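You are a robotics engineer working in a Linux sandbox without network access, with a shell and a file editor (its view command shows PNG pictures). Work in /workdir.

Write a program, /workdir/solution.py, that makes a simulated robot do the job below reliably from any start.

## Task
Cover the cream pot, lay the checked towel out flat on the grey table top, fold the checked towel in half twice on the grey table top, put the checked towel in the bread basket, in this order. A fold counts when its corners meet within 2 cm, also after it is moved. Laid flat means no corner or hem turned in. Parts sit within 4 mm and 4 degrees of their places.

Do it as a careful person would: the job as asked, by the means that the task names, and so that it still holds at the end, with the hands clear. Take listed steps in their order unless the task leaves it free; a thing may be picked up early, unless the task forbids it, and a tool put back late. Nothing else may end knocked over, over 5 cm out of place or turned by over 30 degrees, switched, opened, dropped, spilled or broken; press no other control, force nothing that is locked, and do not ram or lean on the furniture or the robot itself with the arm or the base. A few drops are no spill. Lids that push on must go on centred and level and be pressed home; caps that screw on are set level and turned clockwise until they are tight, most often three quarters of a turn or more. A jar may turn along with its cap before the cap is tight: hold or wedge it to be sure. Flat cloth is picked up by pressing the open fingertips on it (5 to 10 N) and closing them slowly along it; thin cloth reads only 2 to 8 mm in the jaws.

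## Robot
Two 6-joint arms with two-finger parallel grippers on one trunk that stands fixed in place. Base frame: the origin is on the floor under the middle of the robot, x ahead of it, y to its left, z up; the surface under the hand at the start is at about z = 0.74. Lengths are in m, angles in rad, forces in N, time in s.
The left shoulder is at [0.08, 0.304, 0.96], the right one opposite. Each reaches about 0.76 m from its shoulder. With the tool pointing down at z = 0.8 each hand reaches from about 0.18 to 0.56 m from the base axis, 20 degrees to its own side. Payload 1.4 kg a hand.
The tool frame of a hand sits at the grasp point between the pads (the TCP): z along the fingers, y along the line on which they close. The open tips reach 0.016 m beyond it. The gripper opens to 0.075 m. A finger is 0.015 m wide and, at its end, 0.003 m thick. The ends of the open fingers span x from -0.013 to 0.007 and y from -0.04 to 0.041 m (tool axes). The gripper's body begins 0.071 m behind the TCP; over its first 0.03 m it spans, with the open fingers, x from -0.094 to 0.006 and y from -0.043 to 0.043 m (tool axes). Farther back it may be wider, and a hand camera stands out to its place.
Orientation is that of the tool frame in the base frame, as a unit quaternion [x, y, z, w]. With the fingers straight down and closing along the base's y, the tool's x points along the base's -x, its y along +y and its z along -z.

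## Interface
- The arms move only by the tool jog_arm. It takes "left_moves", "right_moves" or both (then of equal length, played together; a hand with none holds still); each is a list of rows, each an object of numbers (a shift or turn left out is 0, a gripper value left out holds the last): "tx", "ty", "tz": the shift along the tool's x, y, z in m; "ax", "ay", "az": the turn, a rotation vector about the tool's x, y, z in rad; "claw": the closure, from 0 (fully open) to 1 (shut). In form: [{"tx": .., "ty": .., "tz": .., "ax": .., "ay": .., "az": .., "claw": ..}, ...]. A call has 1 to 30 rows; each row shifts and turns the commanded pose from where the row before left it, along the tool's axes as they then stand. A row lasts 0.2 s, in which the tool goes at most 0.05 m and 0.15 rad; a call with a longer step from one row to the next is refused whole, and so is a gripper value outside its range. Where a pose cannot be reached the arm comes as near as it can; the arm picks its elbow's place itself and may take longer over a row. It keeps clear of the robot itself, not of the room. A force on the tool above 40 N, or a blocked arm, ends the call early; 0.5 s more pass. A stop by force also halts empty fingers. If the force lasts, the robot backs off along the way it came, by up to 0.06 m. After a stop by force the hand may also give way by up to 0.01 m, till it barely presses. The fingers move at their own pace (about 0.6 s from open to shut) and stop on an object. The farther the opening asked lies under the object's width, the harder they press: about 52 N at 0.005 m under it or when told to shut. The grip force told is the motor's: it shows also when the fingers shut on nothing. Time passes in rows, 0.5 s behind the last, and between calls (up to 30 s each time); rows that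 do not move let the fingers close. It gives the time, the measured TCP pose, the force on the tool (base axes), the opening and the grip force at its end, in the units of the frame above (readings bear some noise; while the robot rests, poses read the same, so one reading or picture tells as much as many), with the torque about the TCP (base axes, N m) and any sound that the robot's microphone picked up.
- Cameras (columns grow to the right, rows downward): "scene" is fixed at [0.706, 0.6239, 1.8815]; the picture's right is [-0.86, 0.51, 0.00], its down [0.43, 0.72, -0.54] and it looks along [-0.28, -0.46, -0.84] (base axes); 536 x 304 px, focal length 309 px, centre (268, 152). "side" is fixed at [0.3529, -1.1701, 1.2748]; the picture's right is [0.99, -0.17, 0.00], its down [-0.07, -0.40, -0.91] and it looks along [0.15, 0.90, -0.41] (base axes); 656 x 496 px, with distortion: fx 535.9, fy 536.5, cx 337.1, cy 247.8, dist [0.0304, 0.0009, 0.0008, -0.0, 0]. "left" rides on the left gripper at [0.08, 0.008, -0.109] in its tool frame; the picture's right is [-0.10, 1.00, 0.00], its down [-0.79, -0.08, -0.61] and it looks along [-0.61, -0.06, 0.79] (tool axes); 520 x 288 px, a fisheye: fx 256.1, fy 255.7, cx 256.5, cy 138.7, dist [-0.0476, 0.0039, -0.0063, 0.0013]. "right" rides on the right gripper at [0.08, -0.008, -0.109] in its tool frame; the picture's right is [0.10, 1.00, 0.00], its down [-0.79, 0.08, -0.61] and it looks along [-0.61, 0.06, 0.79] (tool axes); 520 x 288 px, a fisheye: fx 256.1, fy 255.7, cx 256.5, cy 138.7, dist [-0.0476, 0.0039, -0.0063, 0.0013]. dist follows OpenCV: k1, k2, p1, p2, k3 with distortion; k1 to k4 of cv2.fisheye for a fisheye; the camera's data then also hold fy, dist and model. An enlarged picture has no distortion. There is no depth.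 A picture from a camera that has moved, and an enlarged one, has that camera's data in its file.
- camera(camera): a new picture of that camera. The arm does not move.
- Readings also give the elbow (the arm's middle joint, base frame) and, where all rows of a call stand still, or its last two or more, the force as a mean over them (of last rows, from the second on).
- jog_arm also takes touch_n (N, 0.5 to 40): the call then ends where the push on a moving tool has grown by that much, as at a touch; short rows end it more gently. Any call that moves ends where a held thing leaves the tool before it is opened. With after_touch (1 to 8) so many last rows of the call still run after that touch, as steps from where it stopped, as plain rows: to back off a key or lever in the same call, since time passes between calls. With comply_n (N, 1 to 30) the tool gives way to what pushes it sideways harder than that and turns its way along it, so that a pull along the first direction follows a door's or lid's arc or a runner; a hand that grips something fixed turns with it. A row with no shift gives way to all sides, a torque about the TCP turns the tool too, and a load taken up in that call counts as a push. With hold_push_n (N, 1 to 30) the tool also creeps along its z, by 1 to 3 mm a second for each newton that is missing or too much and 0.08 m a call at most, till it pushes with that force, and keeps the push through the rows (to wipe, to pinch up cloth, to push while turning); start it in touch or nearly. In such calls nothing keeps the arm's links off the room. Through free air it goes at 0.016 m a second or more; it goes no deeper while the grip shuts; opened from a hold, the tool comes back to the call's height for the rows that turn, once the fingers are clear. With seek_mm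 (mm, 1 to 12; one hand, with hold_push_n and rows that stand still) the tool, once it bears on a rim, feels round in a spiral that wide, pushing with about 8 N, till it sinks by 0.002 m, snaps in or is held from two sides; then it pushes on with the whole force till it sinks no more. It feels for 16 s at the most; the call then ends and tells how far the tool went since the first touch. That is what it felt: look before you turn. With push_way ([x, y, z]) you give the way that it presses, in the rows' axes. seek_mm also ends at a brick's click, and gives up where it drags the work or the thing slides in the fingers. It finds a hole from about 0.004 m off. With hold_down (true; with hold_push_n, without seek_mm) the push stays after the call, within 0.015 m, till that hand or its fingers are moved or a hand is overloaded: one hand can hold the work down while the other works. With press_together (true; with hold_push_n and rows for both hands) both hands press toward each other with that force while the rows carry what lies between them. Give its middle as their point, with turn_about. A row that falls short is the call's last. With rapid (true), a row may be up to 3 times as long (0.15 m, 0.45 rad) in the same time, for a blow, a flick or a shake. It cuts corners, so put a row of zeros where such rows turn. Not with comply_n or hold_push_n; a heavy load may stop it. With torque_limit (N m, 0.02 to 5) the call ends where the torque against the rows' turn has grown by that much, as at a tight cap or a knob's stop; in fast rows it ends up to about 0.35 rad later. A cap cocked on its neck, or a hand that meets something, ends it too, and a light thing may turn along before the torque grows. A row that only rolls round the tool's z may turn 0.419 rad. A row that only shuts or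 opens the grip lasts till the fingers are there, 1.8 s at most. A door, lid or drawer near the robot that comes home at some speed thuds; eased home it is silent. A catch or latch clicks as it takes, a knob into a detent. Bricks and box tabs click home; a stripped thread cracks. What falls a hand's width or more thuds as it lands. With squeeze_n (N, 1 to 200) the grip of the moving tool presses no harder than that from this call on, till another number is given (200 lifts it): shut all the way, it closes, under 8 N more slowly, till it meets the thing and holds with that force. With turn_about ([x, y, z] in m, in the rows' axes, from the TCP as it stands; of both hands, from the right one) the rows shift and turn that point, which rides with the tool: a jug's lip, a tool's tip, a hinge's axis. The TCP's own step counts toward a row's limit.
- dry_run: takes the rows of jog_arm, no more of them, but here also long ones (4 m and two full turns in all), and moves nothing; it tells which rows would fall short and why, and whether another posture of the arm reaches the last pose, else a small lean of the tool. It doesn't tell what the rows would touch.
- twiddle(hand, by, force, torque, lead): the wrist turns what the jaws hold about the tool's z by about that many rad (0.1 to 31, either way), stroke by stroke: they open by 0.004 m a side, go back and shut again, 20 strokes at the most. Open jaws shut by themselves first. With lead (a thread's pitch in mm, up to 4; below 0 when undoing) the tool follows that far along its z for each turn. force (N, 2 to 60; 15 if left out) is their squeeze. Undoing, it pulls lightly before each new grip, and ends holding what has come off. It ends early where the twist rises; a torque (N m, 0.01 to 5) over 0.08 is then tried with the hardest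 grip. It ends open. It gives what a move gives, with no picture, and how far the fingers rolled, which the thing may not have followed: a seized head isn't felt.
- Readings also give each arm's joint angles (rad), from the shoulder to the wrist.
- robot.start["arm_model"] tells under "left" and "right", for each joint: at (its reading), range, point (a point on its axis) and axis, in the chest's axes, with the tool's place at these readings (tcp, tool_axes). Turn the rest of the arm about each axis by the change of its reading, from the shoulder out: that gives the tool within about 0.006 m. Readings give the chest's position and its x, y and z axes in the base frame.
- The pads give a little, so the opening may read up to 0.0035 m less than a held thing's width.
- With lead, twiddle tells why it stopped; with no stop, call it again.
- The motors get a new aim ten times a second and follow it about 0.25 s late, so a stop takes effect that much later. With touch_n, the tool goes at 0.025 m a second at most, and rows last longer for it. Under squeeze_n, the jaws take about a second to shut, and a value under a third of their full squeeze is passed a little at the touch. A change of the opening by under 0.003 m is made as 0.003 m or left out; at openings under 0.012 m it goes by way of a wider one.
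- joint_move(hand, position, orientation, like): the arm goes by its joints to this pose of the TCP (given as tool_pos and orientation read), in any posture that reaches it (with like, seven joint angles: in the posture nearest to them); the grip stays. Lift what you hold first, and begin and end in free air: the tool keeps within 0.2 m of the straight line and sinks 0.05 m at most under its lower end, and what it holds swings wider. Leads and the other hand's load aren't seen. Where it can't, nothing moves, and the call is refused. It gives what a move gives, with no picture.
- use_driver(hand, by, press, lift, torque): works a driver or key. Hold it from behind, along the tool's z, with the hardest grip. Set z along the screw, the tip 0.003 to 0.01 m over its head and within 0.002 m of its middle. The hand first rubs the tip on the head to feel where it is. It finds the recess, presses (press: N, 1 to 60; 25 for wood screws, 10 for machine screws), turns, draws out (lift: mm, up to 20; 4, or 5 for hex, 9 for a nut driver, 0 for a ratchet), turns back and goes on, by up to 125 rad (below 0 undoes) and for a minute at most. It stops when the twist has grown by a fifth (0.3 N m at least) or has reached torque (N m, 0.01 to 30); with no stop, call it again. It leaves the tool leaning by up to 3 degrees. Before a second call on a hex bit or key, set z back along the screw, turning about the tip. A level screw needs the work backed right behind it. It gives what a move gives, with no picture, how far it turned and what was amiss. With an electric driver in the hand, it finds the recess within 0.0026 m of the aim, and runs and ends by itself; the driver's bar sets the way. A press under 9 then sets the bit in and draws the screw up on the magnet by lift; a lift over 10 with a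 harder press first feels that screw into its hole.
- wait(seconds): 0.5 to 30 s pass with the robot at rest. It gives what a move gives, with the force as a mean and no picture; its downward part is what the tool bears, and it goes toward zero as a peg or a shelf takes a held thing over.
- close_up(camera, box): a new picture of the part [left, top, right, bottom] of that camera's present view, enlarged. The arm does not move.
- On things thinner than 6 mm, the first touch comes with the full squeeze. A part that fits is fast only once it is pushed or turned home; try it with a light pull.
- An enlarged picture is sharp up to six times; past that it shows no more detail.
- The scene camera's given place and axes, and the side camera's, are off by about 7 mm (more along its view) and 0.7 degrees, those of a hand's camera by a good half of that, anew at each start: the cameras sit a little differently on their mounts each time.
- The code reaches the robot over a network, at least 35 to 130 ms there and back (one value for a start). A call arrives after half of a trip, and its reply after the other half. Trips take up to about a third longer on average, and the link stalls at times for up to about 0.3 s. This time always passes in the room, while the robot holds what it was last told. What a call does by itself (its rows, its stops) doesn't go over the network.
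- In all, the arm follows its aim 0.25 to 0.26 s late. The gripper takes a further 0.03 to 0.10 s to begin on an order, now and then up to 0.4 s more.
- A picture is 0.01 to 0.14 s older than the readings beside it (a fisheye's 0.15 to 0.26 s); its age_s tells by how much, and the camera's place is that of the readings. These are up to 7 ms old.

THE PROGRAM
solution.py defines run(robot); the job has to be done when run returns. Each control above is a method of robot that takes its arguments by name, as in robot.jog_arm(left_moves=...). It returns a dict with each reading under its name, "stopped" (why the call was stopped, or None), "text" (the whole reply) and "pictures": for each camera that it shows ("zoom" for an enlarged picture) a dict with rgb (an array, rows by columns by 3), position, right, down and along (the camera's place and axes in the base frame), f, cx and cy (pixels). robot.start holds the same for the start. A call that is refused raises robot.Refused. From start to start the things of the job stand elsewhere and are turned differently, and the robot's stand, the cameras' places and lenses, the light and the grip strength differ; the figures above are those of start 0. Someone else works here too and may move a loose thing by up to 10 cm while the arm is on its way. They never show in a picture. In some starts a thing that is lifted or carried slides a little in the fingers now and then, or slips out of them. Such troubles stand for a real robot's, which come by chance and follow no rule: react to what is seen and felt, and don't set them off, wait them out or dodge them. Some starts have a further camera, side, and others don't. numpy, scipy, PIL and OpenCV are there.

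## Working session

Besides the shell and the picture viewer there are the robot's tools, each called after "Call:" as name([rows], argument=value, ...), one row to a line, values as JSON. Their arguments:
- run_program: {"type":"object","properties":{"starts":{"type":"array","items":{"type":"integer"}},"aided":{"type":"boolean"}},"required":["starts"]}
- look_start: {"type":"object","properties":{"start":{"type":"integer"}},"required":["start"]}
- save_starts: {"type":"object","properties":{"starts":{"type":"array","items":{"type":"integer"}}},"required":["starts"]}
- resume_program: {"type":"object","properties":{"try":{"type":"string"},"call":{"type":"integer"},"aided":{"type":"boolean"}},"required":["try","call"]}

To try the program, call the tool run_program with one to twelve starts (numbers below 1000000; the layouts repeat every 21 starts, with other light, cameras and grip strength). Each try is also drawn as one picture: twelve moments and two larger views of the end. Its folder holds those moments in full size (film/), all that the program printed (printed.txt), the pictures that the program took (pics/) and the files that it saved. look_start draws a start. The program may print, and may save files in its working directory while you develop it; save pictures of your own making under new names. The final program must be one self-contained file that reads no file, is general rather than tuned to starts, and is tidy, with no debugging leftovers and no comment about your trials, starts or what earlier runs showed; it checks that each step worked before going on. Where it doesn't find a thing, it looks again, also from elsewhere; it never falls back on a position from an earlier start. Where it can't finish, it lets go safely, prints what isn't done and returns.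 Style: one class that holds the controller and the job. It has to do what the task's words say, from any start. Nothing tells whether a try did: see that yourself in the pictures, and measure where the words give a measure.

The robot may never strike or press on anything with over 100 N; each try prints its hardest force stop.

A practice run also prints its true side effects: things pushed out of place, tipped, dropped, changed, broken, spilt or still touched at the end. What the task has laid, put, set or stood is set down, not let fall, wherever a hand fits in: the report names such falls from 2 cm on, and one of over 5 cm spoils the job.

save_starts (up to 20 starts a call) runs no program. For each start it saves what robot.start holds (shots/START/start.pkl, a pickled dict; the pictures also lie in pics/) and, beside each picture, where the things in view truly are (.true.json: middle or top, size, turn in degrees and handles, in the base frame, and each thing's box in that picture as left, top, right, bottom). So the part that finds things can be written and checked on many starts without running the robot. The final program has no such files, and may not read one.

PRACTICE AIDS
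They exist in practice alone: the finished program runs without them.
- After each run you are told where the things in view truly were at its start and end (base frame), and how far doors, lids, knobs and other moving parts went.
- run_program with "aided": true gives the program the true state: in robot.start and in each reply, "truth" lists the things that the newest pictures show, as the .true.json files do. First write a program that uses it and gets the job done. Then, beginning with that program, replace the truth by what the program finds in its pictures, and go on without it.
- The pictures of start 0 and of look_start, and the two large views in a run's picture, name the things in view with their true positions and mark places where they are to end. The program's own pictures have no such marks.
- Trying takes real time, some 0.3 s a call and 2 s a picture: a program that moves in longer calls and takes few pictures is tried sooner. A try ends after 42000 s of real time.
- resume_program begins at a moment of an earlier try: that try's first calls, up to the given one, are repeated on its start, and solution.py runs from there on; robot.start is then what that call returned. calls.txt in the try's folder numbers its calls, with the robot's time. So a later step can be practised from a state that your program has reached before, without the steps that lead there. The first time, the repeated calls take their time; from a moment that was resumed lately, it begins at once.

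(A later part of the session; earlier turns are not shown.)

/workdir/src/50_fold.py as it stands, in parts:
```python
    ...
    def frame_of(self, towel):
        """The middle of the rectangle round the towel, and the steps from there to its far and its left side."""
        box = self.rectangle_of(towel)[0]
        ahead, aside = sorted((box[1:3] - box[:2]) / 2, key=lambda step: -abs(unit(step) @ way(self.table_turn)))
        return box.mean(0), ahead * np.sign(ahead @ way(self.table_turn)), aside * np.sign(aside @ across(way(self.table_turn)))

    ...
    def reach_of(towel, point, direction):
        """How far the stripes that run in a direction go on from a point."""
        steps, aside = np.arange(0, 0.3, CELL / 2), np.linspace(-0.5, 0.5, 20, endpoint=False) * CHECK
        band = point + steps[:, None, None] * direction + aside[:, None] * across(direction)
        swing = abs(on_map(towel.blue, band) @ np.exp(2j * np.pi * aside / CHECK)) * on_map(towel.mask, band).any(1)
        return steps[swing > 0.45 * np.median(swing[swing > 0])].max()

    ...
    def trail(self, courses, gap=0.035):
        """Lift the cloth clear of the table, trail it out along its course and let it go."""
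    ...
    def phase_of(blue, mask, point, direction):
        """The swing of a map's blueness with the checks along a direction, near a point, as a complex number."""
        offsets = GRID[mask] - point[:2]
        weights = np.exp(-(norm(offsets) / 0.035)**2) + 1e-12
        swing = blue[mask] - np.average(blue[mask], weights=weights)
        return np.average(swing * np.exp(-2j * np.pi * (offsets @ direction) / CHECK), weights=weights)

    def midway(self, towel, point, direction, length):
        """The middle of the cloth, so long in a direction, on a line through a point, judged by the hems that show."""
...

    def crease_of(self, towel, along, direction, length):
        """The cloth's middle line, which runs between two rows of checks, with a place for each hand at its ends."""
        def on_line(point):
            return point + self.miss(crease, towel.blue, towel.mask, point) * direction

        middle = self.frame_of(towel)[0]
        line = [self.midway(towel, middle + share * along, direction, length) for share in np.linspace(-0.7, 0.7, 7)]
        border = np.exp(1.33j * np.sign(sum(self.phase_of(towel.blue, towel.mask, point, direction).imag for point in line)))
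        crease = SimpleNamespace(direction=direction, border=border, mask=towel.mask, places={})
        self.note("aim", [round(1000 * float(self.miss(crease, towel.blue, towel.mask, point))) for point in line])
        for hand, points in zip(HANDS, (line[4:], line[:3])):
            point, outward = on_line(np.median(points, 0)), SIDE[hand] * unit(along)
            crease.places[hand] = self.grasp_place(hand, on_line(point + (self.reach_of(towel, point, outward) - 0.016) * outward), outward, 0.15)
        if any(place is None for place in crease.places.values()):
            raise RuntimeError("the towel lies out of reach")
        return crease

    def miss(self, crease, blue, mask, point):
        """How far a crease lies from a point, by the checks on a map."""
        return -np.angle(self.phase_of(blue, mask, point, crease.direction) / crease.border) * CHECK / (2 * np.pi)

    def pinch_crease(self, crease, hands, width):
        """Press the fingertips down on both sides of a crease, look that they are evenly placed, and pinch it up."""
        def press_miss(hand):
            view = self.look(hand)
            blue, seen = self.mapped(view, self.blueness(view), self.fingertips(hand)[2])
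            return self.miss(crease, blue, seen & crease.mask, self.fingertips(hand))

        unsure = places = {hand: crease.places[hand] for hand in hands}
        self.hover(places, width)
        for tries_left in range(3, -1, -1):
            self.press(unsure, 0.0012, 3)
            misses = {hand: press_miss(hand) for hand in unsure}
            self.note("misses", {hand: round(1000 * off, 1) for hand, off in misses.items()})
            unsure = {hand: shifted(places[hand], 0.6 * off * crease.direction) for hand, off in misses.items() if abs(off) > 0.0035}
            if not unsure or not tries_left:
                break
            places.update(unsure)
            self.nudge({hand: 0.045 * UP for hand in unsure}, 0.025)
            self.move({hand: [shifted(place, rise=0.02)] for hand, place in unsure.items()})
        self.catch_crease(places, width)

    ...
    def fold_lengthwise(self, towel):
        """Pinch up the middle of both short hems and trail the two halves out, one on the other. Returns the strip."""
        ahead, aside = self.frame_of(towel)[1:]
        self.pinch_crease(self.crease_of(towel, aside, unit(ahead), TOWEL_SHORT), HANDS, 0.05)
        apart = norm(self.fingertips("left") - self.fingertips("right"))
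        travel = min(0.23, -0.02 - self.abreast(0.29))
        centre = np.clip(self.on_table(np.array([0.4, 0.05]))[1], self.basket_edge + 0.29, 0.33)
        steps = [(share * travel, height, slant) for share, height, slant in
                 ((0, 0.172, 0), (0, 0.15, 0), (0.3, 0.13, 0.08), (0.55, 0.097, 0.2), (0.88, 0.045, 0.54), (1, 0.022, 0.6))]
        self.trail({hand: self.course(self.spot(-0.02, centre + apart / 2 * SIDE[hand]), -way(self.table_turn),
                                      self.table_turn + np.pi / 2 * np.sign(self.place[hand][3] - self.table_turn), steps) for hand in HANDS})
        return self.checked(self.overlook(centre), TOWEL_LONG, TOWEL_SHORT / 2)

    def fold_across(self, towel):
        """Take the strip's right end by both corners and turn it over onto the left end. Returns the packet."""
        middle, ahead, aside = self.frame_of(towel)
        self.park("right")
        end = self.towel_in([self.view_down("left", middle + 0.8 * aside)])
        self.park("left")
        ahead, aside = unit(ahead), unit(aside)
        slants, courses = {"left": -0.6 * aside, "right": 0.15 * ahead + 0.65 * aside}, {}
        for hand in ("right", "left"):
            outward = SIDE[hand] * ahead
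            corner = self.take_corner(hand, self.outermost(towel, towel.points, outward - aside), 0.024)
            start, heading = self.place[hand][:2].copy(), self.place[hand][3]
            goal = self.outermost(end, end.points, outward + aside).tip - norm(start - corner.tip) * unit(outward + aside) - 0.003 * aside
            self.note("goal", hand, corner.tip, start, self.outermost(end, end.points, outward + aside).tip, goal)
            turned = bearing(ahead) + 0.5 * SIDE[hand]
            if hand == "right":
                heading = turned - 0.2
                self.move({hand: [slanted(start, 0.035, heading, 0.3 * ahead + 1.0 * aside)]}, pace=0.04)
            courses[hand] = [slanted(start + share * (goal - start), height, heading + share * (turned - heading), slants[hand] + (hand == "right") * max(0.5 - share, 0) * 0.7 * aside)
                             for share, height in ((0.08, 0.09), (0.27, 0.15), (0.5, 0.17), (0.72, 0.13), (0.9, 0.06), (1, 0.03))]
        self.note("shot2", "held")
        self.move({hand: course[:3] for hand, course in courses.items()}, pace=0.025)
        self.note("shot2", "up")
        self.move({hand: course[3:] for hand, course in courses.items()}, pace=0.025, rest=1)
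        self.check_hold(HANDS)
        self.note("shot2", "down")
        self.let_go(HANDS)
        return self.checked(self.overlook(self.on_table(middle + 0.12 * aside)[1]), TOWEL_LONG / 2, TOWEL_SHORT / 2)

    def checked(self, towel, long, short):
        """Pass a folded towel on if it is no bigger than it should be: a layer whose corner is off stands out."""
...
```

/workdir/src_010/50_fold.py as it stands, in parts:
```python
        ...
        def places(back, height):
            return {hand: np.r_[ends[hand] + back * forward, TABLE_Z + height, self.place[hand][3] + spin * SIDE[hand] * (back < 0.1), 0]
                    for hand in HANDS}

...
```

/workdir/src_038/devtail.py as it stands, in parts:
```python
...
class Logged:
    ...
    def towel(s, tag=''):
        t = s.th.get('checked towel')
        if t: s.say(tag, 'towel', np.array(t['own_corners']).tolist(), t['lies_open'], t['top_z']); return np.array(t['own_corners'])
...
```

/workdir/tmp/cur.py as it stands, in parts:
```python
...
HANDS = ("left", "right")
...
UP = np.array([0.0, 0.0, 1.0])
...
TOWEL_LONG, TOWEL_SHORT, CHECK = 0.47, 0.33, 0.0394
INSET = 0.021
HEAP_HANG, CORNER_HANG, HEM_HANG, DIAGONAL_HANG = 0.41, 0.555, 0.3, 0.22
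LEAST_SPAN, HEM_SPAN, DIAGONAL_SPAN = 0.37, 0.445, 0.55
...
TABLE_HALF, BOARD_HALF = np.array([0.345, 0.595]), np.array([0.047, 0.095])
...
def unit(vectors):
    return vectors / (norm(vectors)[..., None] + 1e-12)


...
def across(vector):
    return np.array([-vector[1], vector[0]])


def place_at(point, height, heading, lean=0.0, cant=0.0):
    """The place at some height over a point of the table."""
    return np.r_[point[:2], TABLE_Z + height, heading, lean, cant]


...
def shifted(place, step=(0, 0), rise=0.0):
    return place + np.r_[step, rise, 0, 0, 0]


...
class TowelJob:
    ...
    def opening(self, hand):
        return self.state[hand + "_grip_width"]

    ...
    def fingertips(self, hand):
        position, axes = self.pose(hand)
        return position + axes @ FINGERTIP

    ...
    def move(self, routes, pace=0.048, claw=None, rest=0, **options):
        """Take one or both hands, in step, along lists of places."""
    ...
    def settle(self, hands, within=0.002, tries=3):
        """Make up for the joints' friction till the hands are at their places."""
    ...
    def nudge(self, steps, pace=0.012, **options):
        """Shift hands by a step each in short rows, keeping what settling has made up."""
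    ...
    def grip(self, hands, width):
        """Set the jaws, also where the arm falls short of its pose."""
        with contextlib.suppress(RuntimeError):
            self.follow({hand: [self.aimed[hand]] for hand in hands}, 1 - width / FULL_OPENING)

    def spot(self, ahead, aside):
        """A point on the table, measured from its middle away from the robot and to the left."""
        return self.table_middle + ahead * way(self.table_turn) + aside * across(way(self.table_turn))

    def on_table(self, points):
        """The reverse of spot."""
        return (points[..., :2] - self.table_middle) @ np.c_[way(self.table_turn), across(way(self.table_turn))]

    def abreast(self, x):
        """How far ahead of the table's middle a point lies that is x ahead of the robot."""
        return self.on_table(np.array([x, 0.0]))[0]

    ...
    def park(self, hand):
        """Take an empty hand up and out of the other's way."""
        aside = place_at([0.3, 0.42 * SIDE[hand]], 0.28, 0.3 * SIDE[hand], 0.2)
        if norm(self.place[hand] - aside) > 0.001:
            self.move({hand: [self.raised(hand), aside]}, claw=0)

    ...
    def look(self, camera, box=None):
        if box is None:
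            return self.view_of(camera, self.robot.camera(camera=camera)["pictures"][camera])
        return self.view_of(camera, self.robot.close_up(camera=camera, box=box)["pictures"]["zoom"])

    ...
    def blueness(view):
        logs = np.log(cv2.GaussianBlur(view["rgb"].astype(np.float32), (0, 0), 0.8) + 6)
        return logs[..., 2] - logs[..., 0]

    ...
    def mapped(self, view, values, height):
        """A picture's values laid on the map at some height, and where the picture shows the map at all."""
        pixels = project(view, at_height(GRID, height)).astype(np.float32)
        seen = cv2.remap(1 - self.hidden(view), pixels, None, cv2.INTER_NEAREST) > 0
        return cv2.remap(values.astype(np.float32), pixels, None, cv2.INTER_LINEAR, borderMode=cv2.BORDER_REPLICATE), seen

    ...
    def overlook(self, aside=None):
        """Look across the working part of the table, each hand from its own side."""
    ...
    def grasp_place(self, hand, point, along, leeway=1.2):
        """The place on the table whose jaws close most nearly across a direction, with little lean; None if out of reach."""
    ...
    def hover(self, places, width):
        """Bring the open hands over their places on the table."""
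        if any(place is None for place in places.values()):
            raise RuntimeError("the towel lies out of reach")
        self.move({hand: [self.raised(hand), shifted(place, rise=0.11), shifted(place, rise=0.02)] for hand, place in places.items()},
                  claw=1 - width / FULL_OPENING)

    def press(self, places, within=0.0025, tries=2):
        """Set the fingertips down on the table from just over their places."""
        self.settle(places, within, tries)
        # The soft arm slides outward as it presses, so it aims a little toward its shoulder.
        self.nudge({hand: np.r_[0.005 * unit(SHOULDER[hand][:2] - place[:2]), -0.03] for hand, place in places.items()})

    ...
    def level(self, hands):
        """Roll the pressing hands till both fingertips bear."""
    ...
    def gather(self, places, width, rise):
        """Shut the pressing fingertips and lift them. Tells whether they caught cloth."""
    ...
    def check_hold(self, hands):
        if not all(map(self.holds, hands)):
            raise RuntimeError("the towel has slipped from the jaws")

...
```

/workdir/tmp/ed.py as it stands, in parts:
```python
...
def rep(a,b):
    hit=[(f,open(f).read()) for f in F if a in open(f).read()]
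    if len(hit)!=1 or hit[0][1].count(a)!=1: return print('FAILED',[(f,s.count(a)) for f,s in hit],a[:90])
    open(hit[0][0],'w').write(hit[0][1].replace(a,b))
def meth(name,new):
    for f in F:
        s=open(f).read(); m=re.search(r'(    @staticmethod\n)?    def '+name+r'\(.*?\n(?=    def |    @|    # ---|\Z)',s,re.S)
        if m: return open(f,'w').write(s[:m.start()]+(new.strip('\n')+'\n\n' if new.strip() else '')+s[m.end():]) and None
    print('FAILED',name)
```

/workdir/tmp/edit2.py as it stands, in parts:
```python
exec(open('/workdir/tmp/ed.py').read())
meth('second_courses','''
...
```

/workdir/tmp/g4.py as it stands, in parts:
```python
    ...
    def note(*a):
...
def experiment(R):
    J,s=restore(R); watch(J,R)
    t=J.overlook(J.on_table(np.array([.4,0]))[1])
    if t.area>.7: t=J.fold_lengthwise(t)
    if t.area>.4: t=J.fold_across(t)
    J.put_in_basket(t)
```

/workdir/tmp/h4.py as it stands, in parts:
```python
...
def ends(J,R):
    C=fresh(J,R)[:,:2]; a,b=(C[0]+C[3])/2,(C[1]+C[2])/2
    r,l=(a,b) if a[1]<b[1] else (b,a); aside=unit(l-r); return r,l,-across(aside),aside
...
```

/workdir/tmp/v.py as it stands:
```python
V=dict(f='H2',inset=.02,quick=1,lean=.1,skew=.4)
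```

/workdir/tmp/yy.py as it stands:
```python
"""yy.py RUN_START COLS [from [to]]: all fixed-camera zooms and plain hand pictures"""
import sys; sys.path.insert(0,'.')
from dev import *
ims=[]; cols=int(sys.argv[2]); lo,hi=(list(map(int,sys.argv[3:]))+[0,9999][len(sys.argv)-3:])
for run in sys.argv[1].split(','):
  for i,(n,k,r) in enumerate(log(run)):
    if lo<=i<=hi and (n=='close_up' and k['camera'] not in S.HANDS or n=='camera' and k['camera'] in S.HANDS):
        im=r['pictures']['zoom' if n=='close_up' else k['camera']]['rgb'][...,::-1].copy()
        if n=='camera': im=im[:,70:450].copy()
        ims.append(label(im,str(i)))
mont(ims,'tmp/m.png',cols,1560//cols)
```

View /workdir/tmp/m.png

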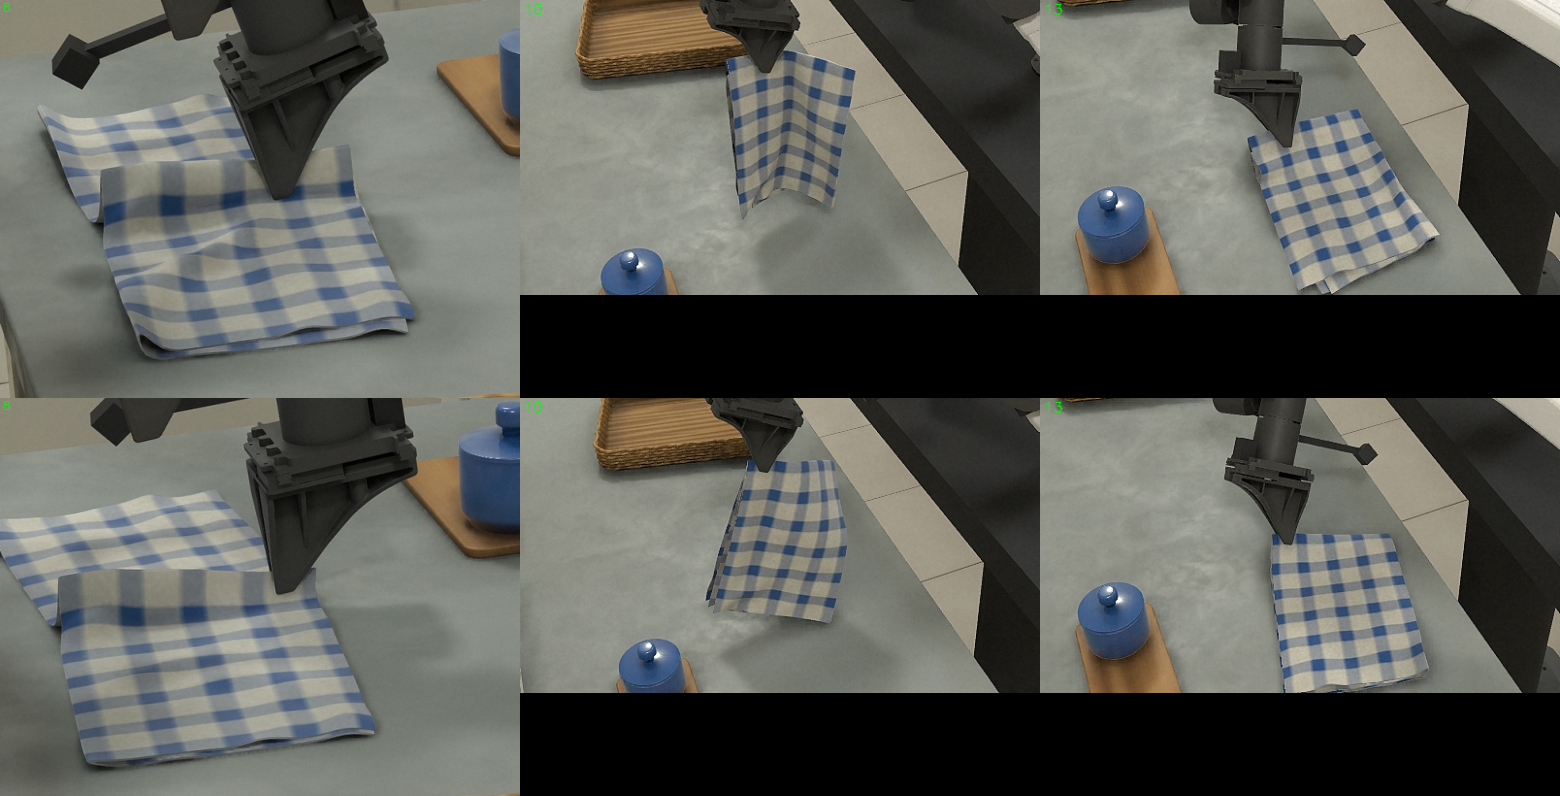

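```bash
cd /workdir && cp -r src src_046; python3 - <<'E'
exec(open('/workdir/tmp/ed.py').read())
meth('crease_of','''    def crease_of(self, towel, along, direction, length, insets):
        """The cloth's middle line, which runs between two rows of checks, with a point so far in from each of its ends."""
        def on_line(point):
            return point + self.miss(crease, towel.blue, towel.mask, point) * direction

        middle = self.frame_of(towel)[0]
        line = [self.midway(towel, middle + share * along, direction, length) for share in np.linspace(-0.7, 0.7, 7)]
        border = np.exp(1.33j * np.sign(sum(self.phase_of(towel.blue, towel.mask, point, direction).imag for point in line)))
        crease = SimpleNamespace(direction=direction, border=border, mask=towel.mask, ends=[])
        self.note("aim", [round(1000 * float(self.miss(crease, towel.blue, towel.mask, point))) for point in line])
        for points, outward, inset in zip((line[4:], line[:3]), (unit(along), -unit(along)), insets):
            point = on_line(np.median(points, 0))
            crease.ends.append(on_line(point + (self.reach_of(towel, point, outward) - inset) * outward))
        return crease
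''')
meth('pinch_crease','''    def pinch_crease(self, crease, points):
        """Press the fingertips down on both sides of a crease, look that they are evenly placed, and pinch it up."""
        def press_miss(hand):
            view = self.look(hand)
            blue, seen = self.mapped(view, self.blueness(view), self.fingertips(hand)[2])
            return self.miss(crease, blue, seen & crease.mask, self.fingertips(hand))

        unsure = places = {hand: self.grasp_place(hand, point, across(crease.direction), 0.15) for hand, point in points.items()}
        self.hover(places, CREASE_BITE)
        for tries_left in range(3, -1, -1):
            self.press(unsure, 0.0012, 3)
            misses = {hand: press_miss(hand) for hand in unsure}
            self.note("misses", {hand: round(1000 * off, 1) for hand, off in misses.items()})
            unsure = {hand: shifted(places[hand], 0.6 * off * crease.direction) for hand, off in misses.items() if abs(off) > 0.0035}
            if not unsure or not tries_left:
                break
            places.update(unsure)
            self.nudge({hand: 0.045 * UP for hand in unsure}, 0.025)
            self.move({hand: [shifted(place, rise=0.02)] for hand, place in unsure.items()})
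        self.level(places)
        if not self.gather(places, CREASE_BITE, 0.03):
            raise RuntimeError("the jaws do not catch the crease")
        self.note("ridge", *places)
''')
meth('catch_crease','')
rep("""        self.pinch_crease(self.crease_of(towel, aside, unit(ahead), TOWEL_SHORT), HANDS, 0.05)
""","""        crease = self.crease_of(towel, aside, unit(ahead), TOWEL_SHORT, (0.016, 0.016))
        self.pinch_crease(crease, dict(zip(HANDS, crease.ends)))
""")
meth('fold_across','''    def take_ridge(self, towel):
        """Raise a ridge across the strip from its first crease, where a pinch moves both layers, and take it at the open hems."""
        ahead, aside = self.frame_of(towel)[1:]
        crease = self.crease_of(towel, ahead, unit(aside), TOWEL_LONG, (0.024, 0.012))
        self.park("right")
        self.pinch_crease(crease, {"left": crease.ends[1]})
        near = self.place["left"].copy()
        self.move({"left": [shifted(near, 0.006 * unit(ahead), RIDGE_LIFT), shifted(near, rise=RIDGE_LIFT - 0.03)]}, pace=0.02)
        self.note("shot2", "raised")
        self.grip(["left"], 0.06)
        far = self.grasp_place("left", crease.ends[0] + (self.fingertips("left")[:2] - crease.ends[1]) @ unit(aside) * unit(aside), ahead, 0.15)
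        if far is None:
            raise RuntimeError("the towel lies out of reach")
        self.move({"left": [shifted(near, rise=0.06), shifted(far, rise=0.09), shifted(far, rise=0.016)]}, pace=0.025)
        self.settle(["left"], 0.0015, 3)
        self.note("ridge", "left")
        self.grip(["left"], 0)
        self.note("shot2", "gripped", self.opening("left"))
        self.check_hold(["left"])

    def fold_across(self, towel):
        """Lift the strip by its middle and draw both ends up over the table's left edge, which keeps them from turning under.

        Held at the open hems, the cloth hangs and trails askew. Returns the packet.
        """
        self.take_ridge(towel)
        skew, lean = 0.48, self.place["left"][4]
        travel = max(0.3, TABLE_HALF[1] - self.on_table(np.array([0.4, 0.08]))[1])
        edge = max(-0.22, self.abreast(0.3))
        slope = min(np.tan(skew), (-0.07 - edge) / travel)
        steps = ((-0.06, 0.27, 0), (-0.06, 0.1, 0), (0.02, 0.08, 0.3), (0.14, 0.04, 0.85), (travel, 0.022, 1))
        course = [place_at(self.spot(edge + slope * max(inward, 0), TABLE_HALF[1] - inward), height,
                           self.table_turn + share * (np.arctan(slope) - skew), lean + (1 - share) * skew, 0.6 * share) for inward, height, share in steps]
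        self.move({"left": [np.r_[self.place["left"][:2], course[0][2:]]]}, pace=0.03)
        self.trail({"left": course})
        return self.checked(self.overlook(TABLE_HALF[1] - travel + 0.08), TOWEL_LONG / 2, TOWEL_SHORT / 2)
''')
rep("INSET = 0.021\n","INSET, CREASE_BITE = 0.021, 0.05\nRIDGE_LIFT = 0.04\n")
E
cat tmp/ed.py; sed -n '/def pinch_crease/,/def fold_lengthwise/p' src/50_fold.py | tail -8; grep -n "slanted" src/*.py; python3 - <<'E'
s=open('/workdir/tmp/g4.py').read()
s=s.replace("    if t.area>.4: t=J.fold_across(t)\n","    if t.area>.4: t=J.fold_across(t)\n    if V.get('stop'): return\n")
open('/workdir/tmp/g4.py','w').write(s)
E
./v.sh tmp/g4.py "dict(stop=1)"
```

```text
"""rep(old,new), meth(name,new): edit whichever src part holds it; failures are printed, not raised"""
import glob,re
F=sorted(glob.glob('/workdir/src/[0-9]*.py'))
def rep(a,b):
    hit=[(f,open(f).read()) for f in F if a in open(f).read()]
    if len(hit)!=1 or hit[0][1].count(a)!=1: return print('FAILED',[(f,s.count(a)) for f,s in hit],a[:90])
    open(hit[0][0],'w').write(hit[0][1].replace(a,b))
def meth(name,new):
    for f in F:
        s=open(f).read(); m=re.search(r'(    @staticmethod\n)?    def '+name+r'\(.*?\n(?=    def |    @|    # ---|\Z)',s,re.S)
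        if m: return open(f,'w').write(s[:m.start()]+(new.strip('\n')+'\n\n' if new.strip() else '')+s[m.end():]) and None
    print('FAILED',name)
            self.nudge({hand: 0.045 * UP for hand in unsure}, 0.025)
            self.move({hand: [shifted(place, rise=0.02)] for hand, place in unsure.items()})
        self.level(places)
        if not self.gather(places, CREASE_BITE, 0.03):
            raise RuntimeError("the jaws do not catch the crease")
        self.note("ridge", *places)

    def fold_lengthwise(self, towel):
src/00_head.py:107:def slanted(point, height, heading, slant):
src/50_fold.py:21:        return [slanted(origin + distance * direction, height, heading, -slant * direction) for distance, height, slant in steps]
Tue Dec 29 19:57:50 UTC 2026
```

Call:
resume_program(try="034_start106", call=223, aided=true)

```text
start 106: the program ran to its end; ended at 400 s after 56 calls; force stops 0; side effects: none; picture: runs/047_start106/film.png
truly, at the start (base frame, m): sour cream lid middle [0.595, 0.196, 0.767], turned -108.0 degrees; checked towel middle [0.429, 0.197, 0.764], its own corners [[0.343, 0.136, 0.75], [0.361, 0.273, 0.742], [0.41, 0.223, 0.783], [0.452, 0.095, 0.771]], 20% lying open; grey table top top [0.585, -0.225, 0.74], turned -90.0 degrees; basket top [0.451, -0.518, 0.745], turned -104.0 degrees; sour cream pot middle [0.634, 0.08, 0.775], turned -90.0 degrees; serving board middle [0.635, 0.13, 0.744], turned -90.0 degrees
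truly, at the end (base frame, m): sour cream lid middle [0.634, 0.078, 0.814], turned -118.0 degrees; checked towel middle [0.456, 0.186, 0.745], its own corners [[0.552, 0.284, 0.744], [0.512, 0.318, 0.741], [0.569, 0.274, 0.745], [0.554, 0.269, 0.741]], 28% lying open; grey table top top [0.585, -0.225, 0.74], turned -90.0 degrees; basket top [0.451, -0.518, 0.745], turned -104.0 degrees; sour cream pot middle [0.635, 0.08, 0.775], turned -90.0 degrees; serving board middle [0.635, 0.13, 0.744], turned -90.0 degrees
```

```bash
cd /workdir; cat runs/047_start106/out.txt | cut -c1-300; python3 tmp/yy.py 047_start106 5
```

```text
[2 335s 4r] restored 042_start106
[8 341s 25r] aim [3, 3, 2, 2, 3, 2, 1]
[14 351s 53r] misses {'left': np.float64(-4.3)}
[21 357s 81r] misses {'left': np.float64(-1.1)}
[24 366s 224r] pinched {'left': 0.0021}
[25 366s 226r] RIDGE [0.0021] [array([0.315, 0.002, 0.756])]
[25 366s 226r]  towel [[0.449, -0.228, 0.741], [0.452, 0.23, 0.741], [0.454, 0.233, 0.746], [0.451, -0.223, 0.742]] 0.48 0.773
[26 367s 247r] shot2 raised
[28 367s 250r]   gaps [[-2, -4, -1], [-2, -3, -5], [-3, -438, 0], [3, 437, 4]] [array([ 0.323, -0.005,  0.788])]
[32 372s 275r] RIDGE [0.0597] [array([ 0.457, -0.003,  0.755])]
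[32 372s 275r]  towel [[0.443, -0.22, 0.741], [0.446, 0.218, 0.741], [0.448, 0.221, 0.747], [0.445, -0.216, 0.742]] 0.46 0.782
[33 374s 284r] shot2 gripped 0.003
[35 374s 287r]   gaps [[-2, -5, -1], [-8, 5, -4], [-1, -419, 0], [7, 409, 3]] [array([ 0.456, -0.002,  0.754])]
[37 377s 316r] shot2 lifted
[39 377s 319r]   gaps [[4, 7, -15], [-21, 21, -53], [8, -29, 40], [17, 15, -2]] [array([ 0.457, -0.003,  1.014])]
[40 382s 354r] shot2 hangs
[42 382s 359r]   gaps [[4, 13, -16], [-13, 37, -50], [9, -29, 36], [8, 5, -2]] [array([0.363, 0.432, 1.015])]
[44 389s 422r] shot2 down
[46 389s 425r]   gaps [[-2, 15, 3], [-58, 45, -3], [40, -34, 3], [16, 4, 3]] [array([0.508, 0.073, 0.77 ])]
[47 390s 435r] setting left
[47 390s 435r] left [0.508 0.073 0.758]
[55 399s 472r] FOLDED 0.278 [29.7 28.3] GAP [[-2, 15, 3], [-57, 44, -4], [40, -34, 3], [15, 5, 4]] OUT [[365, 98, 756], [521, 49, 757], [569, 274, 745], [379, 317, 743]]
[56 399s 474r] end
```

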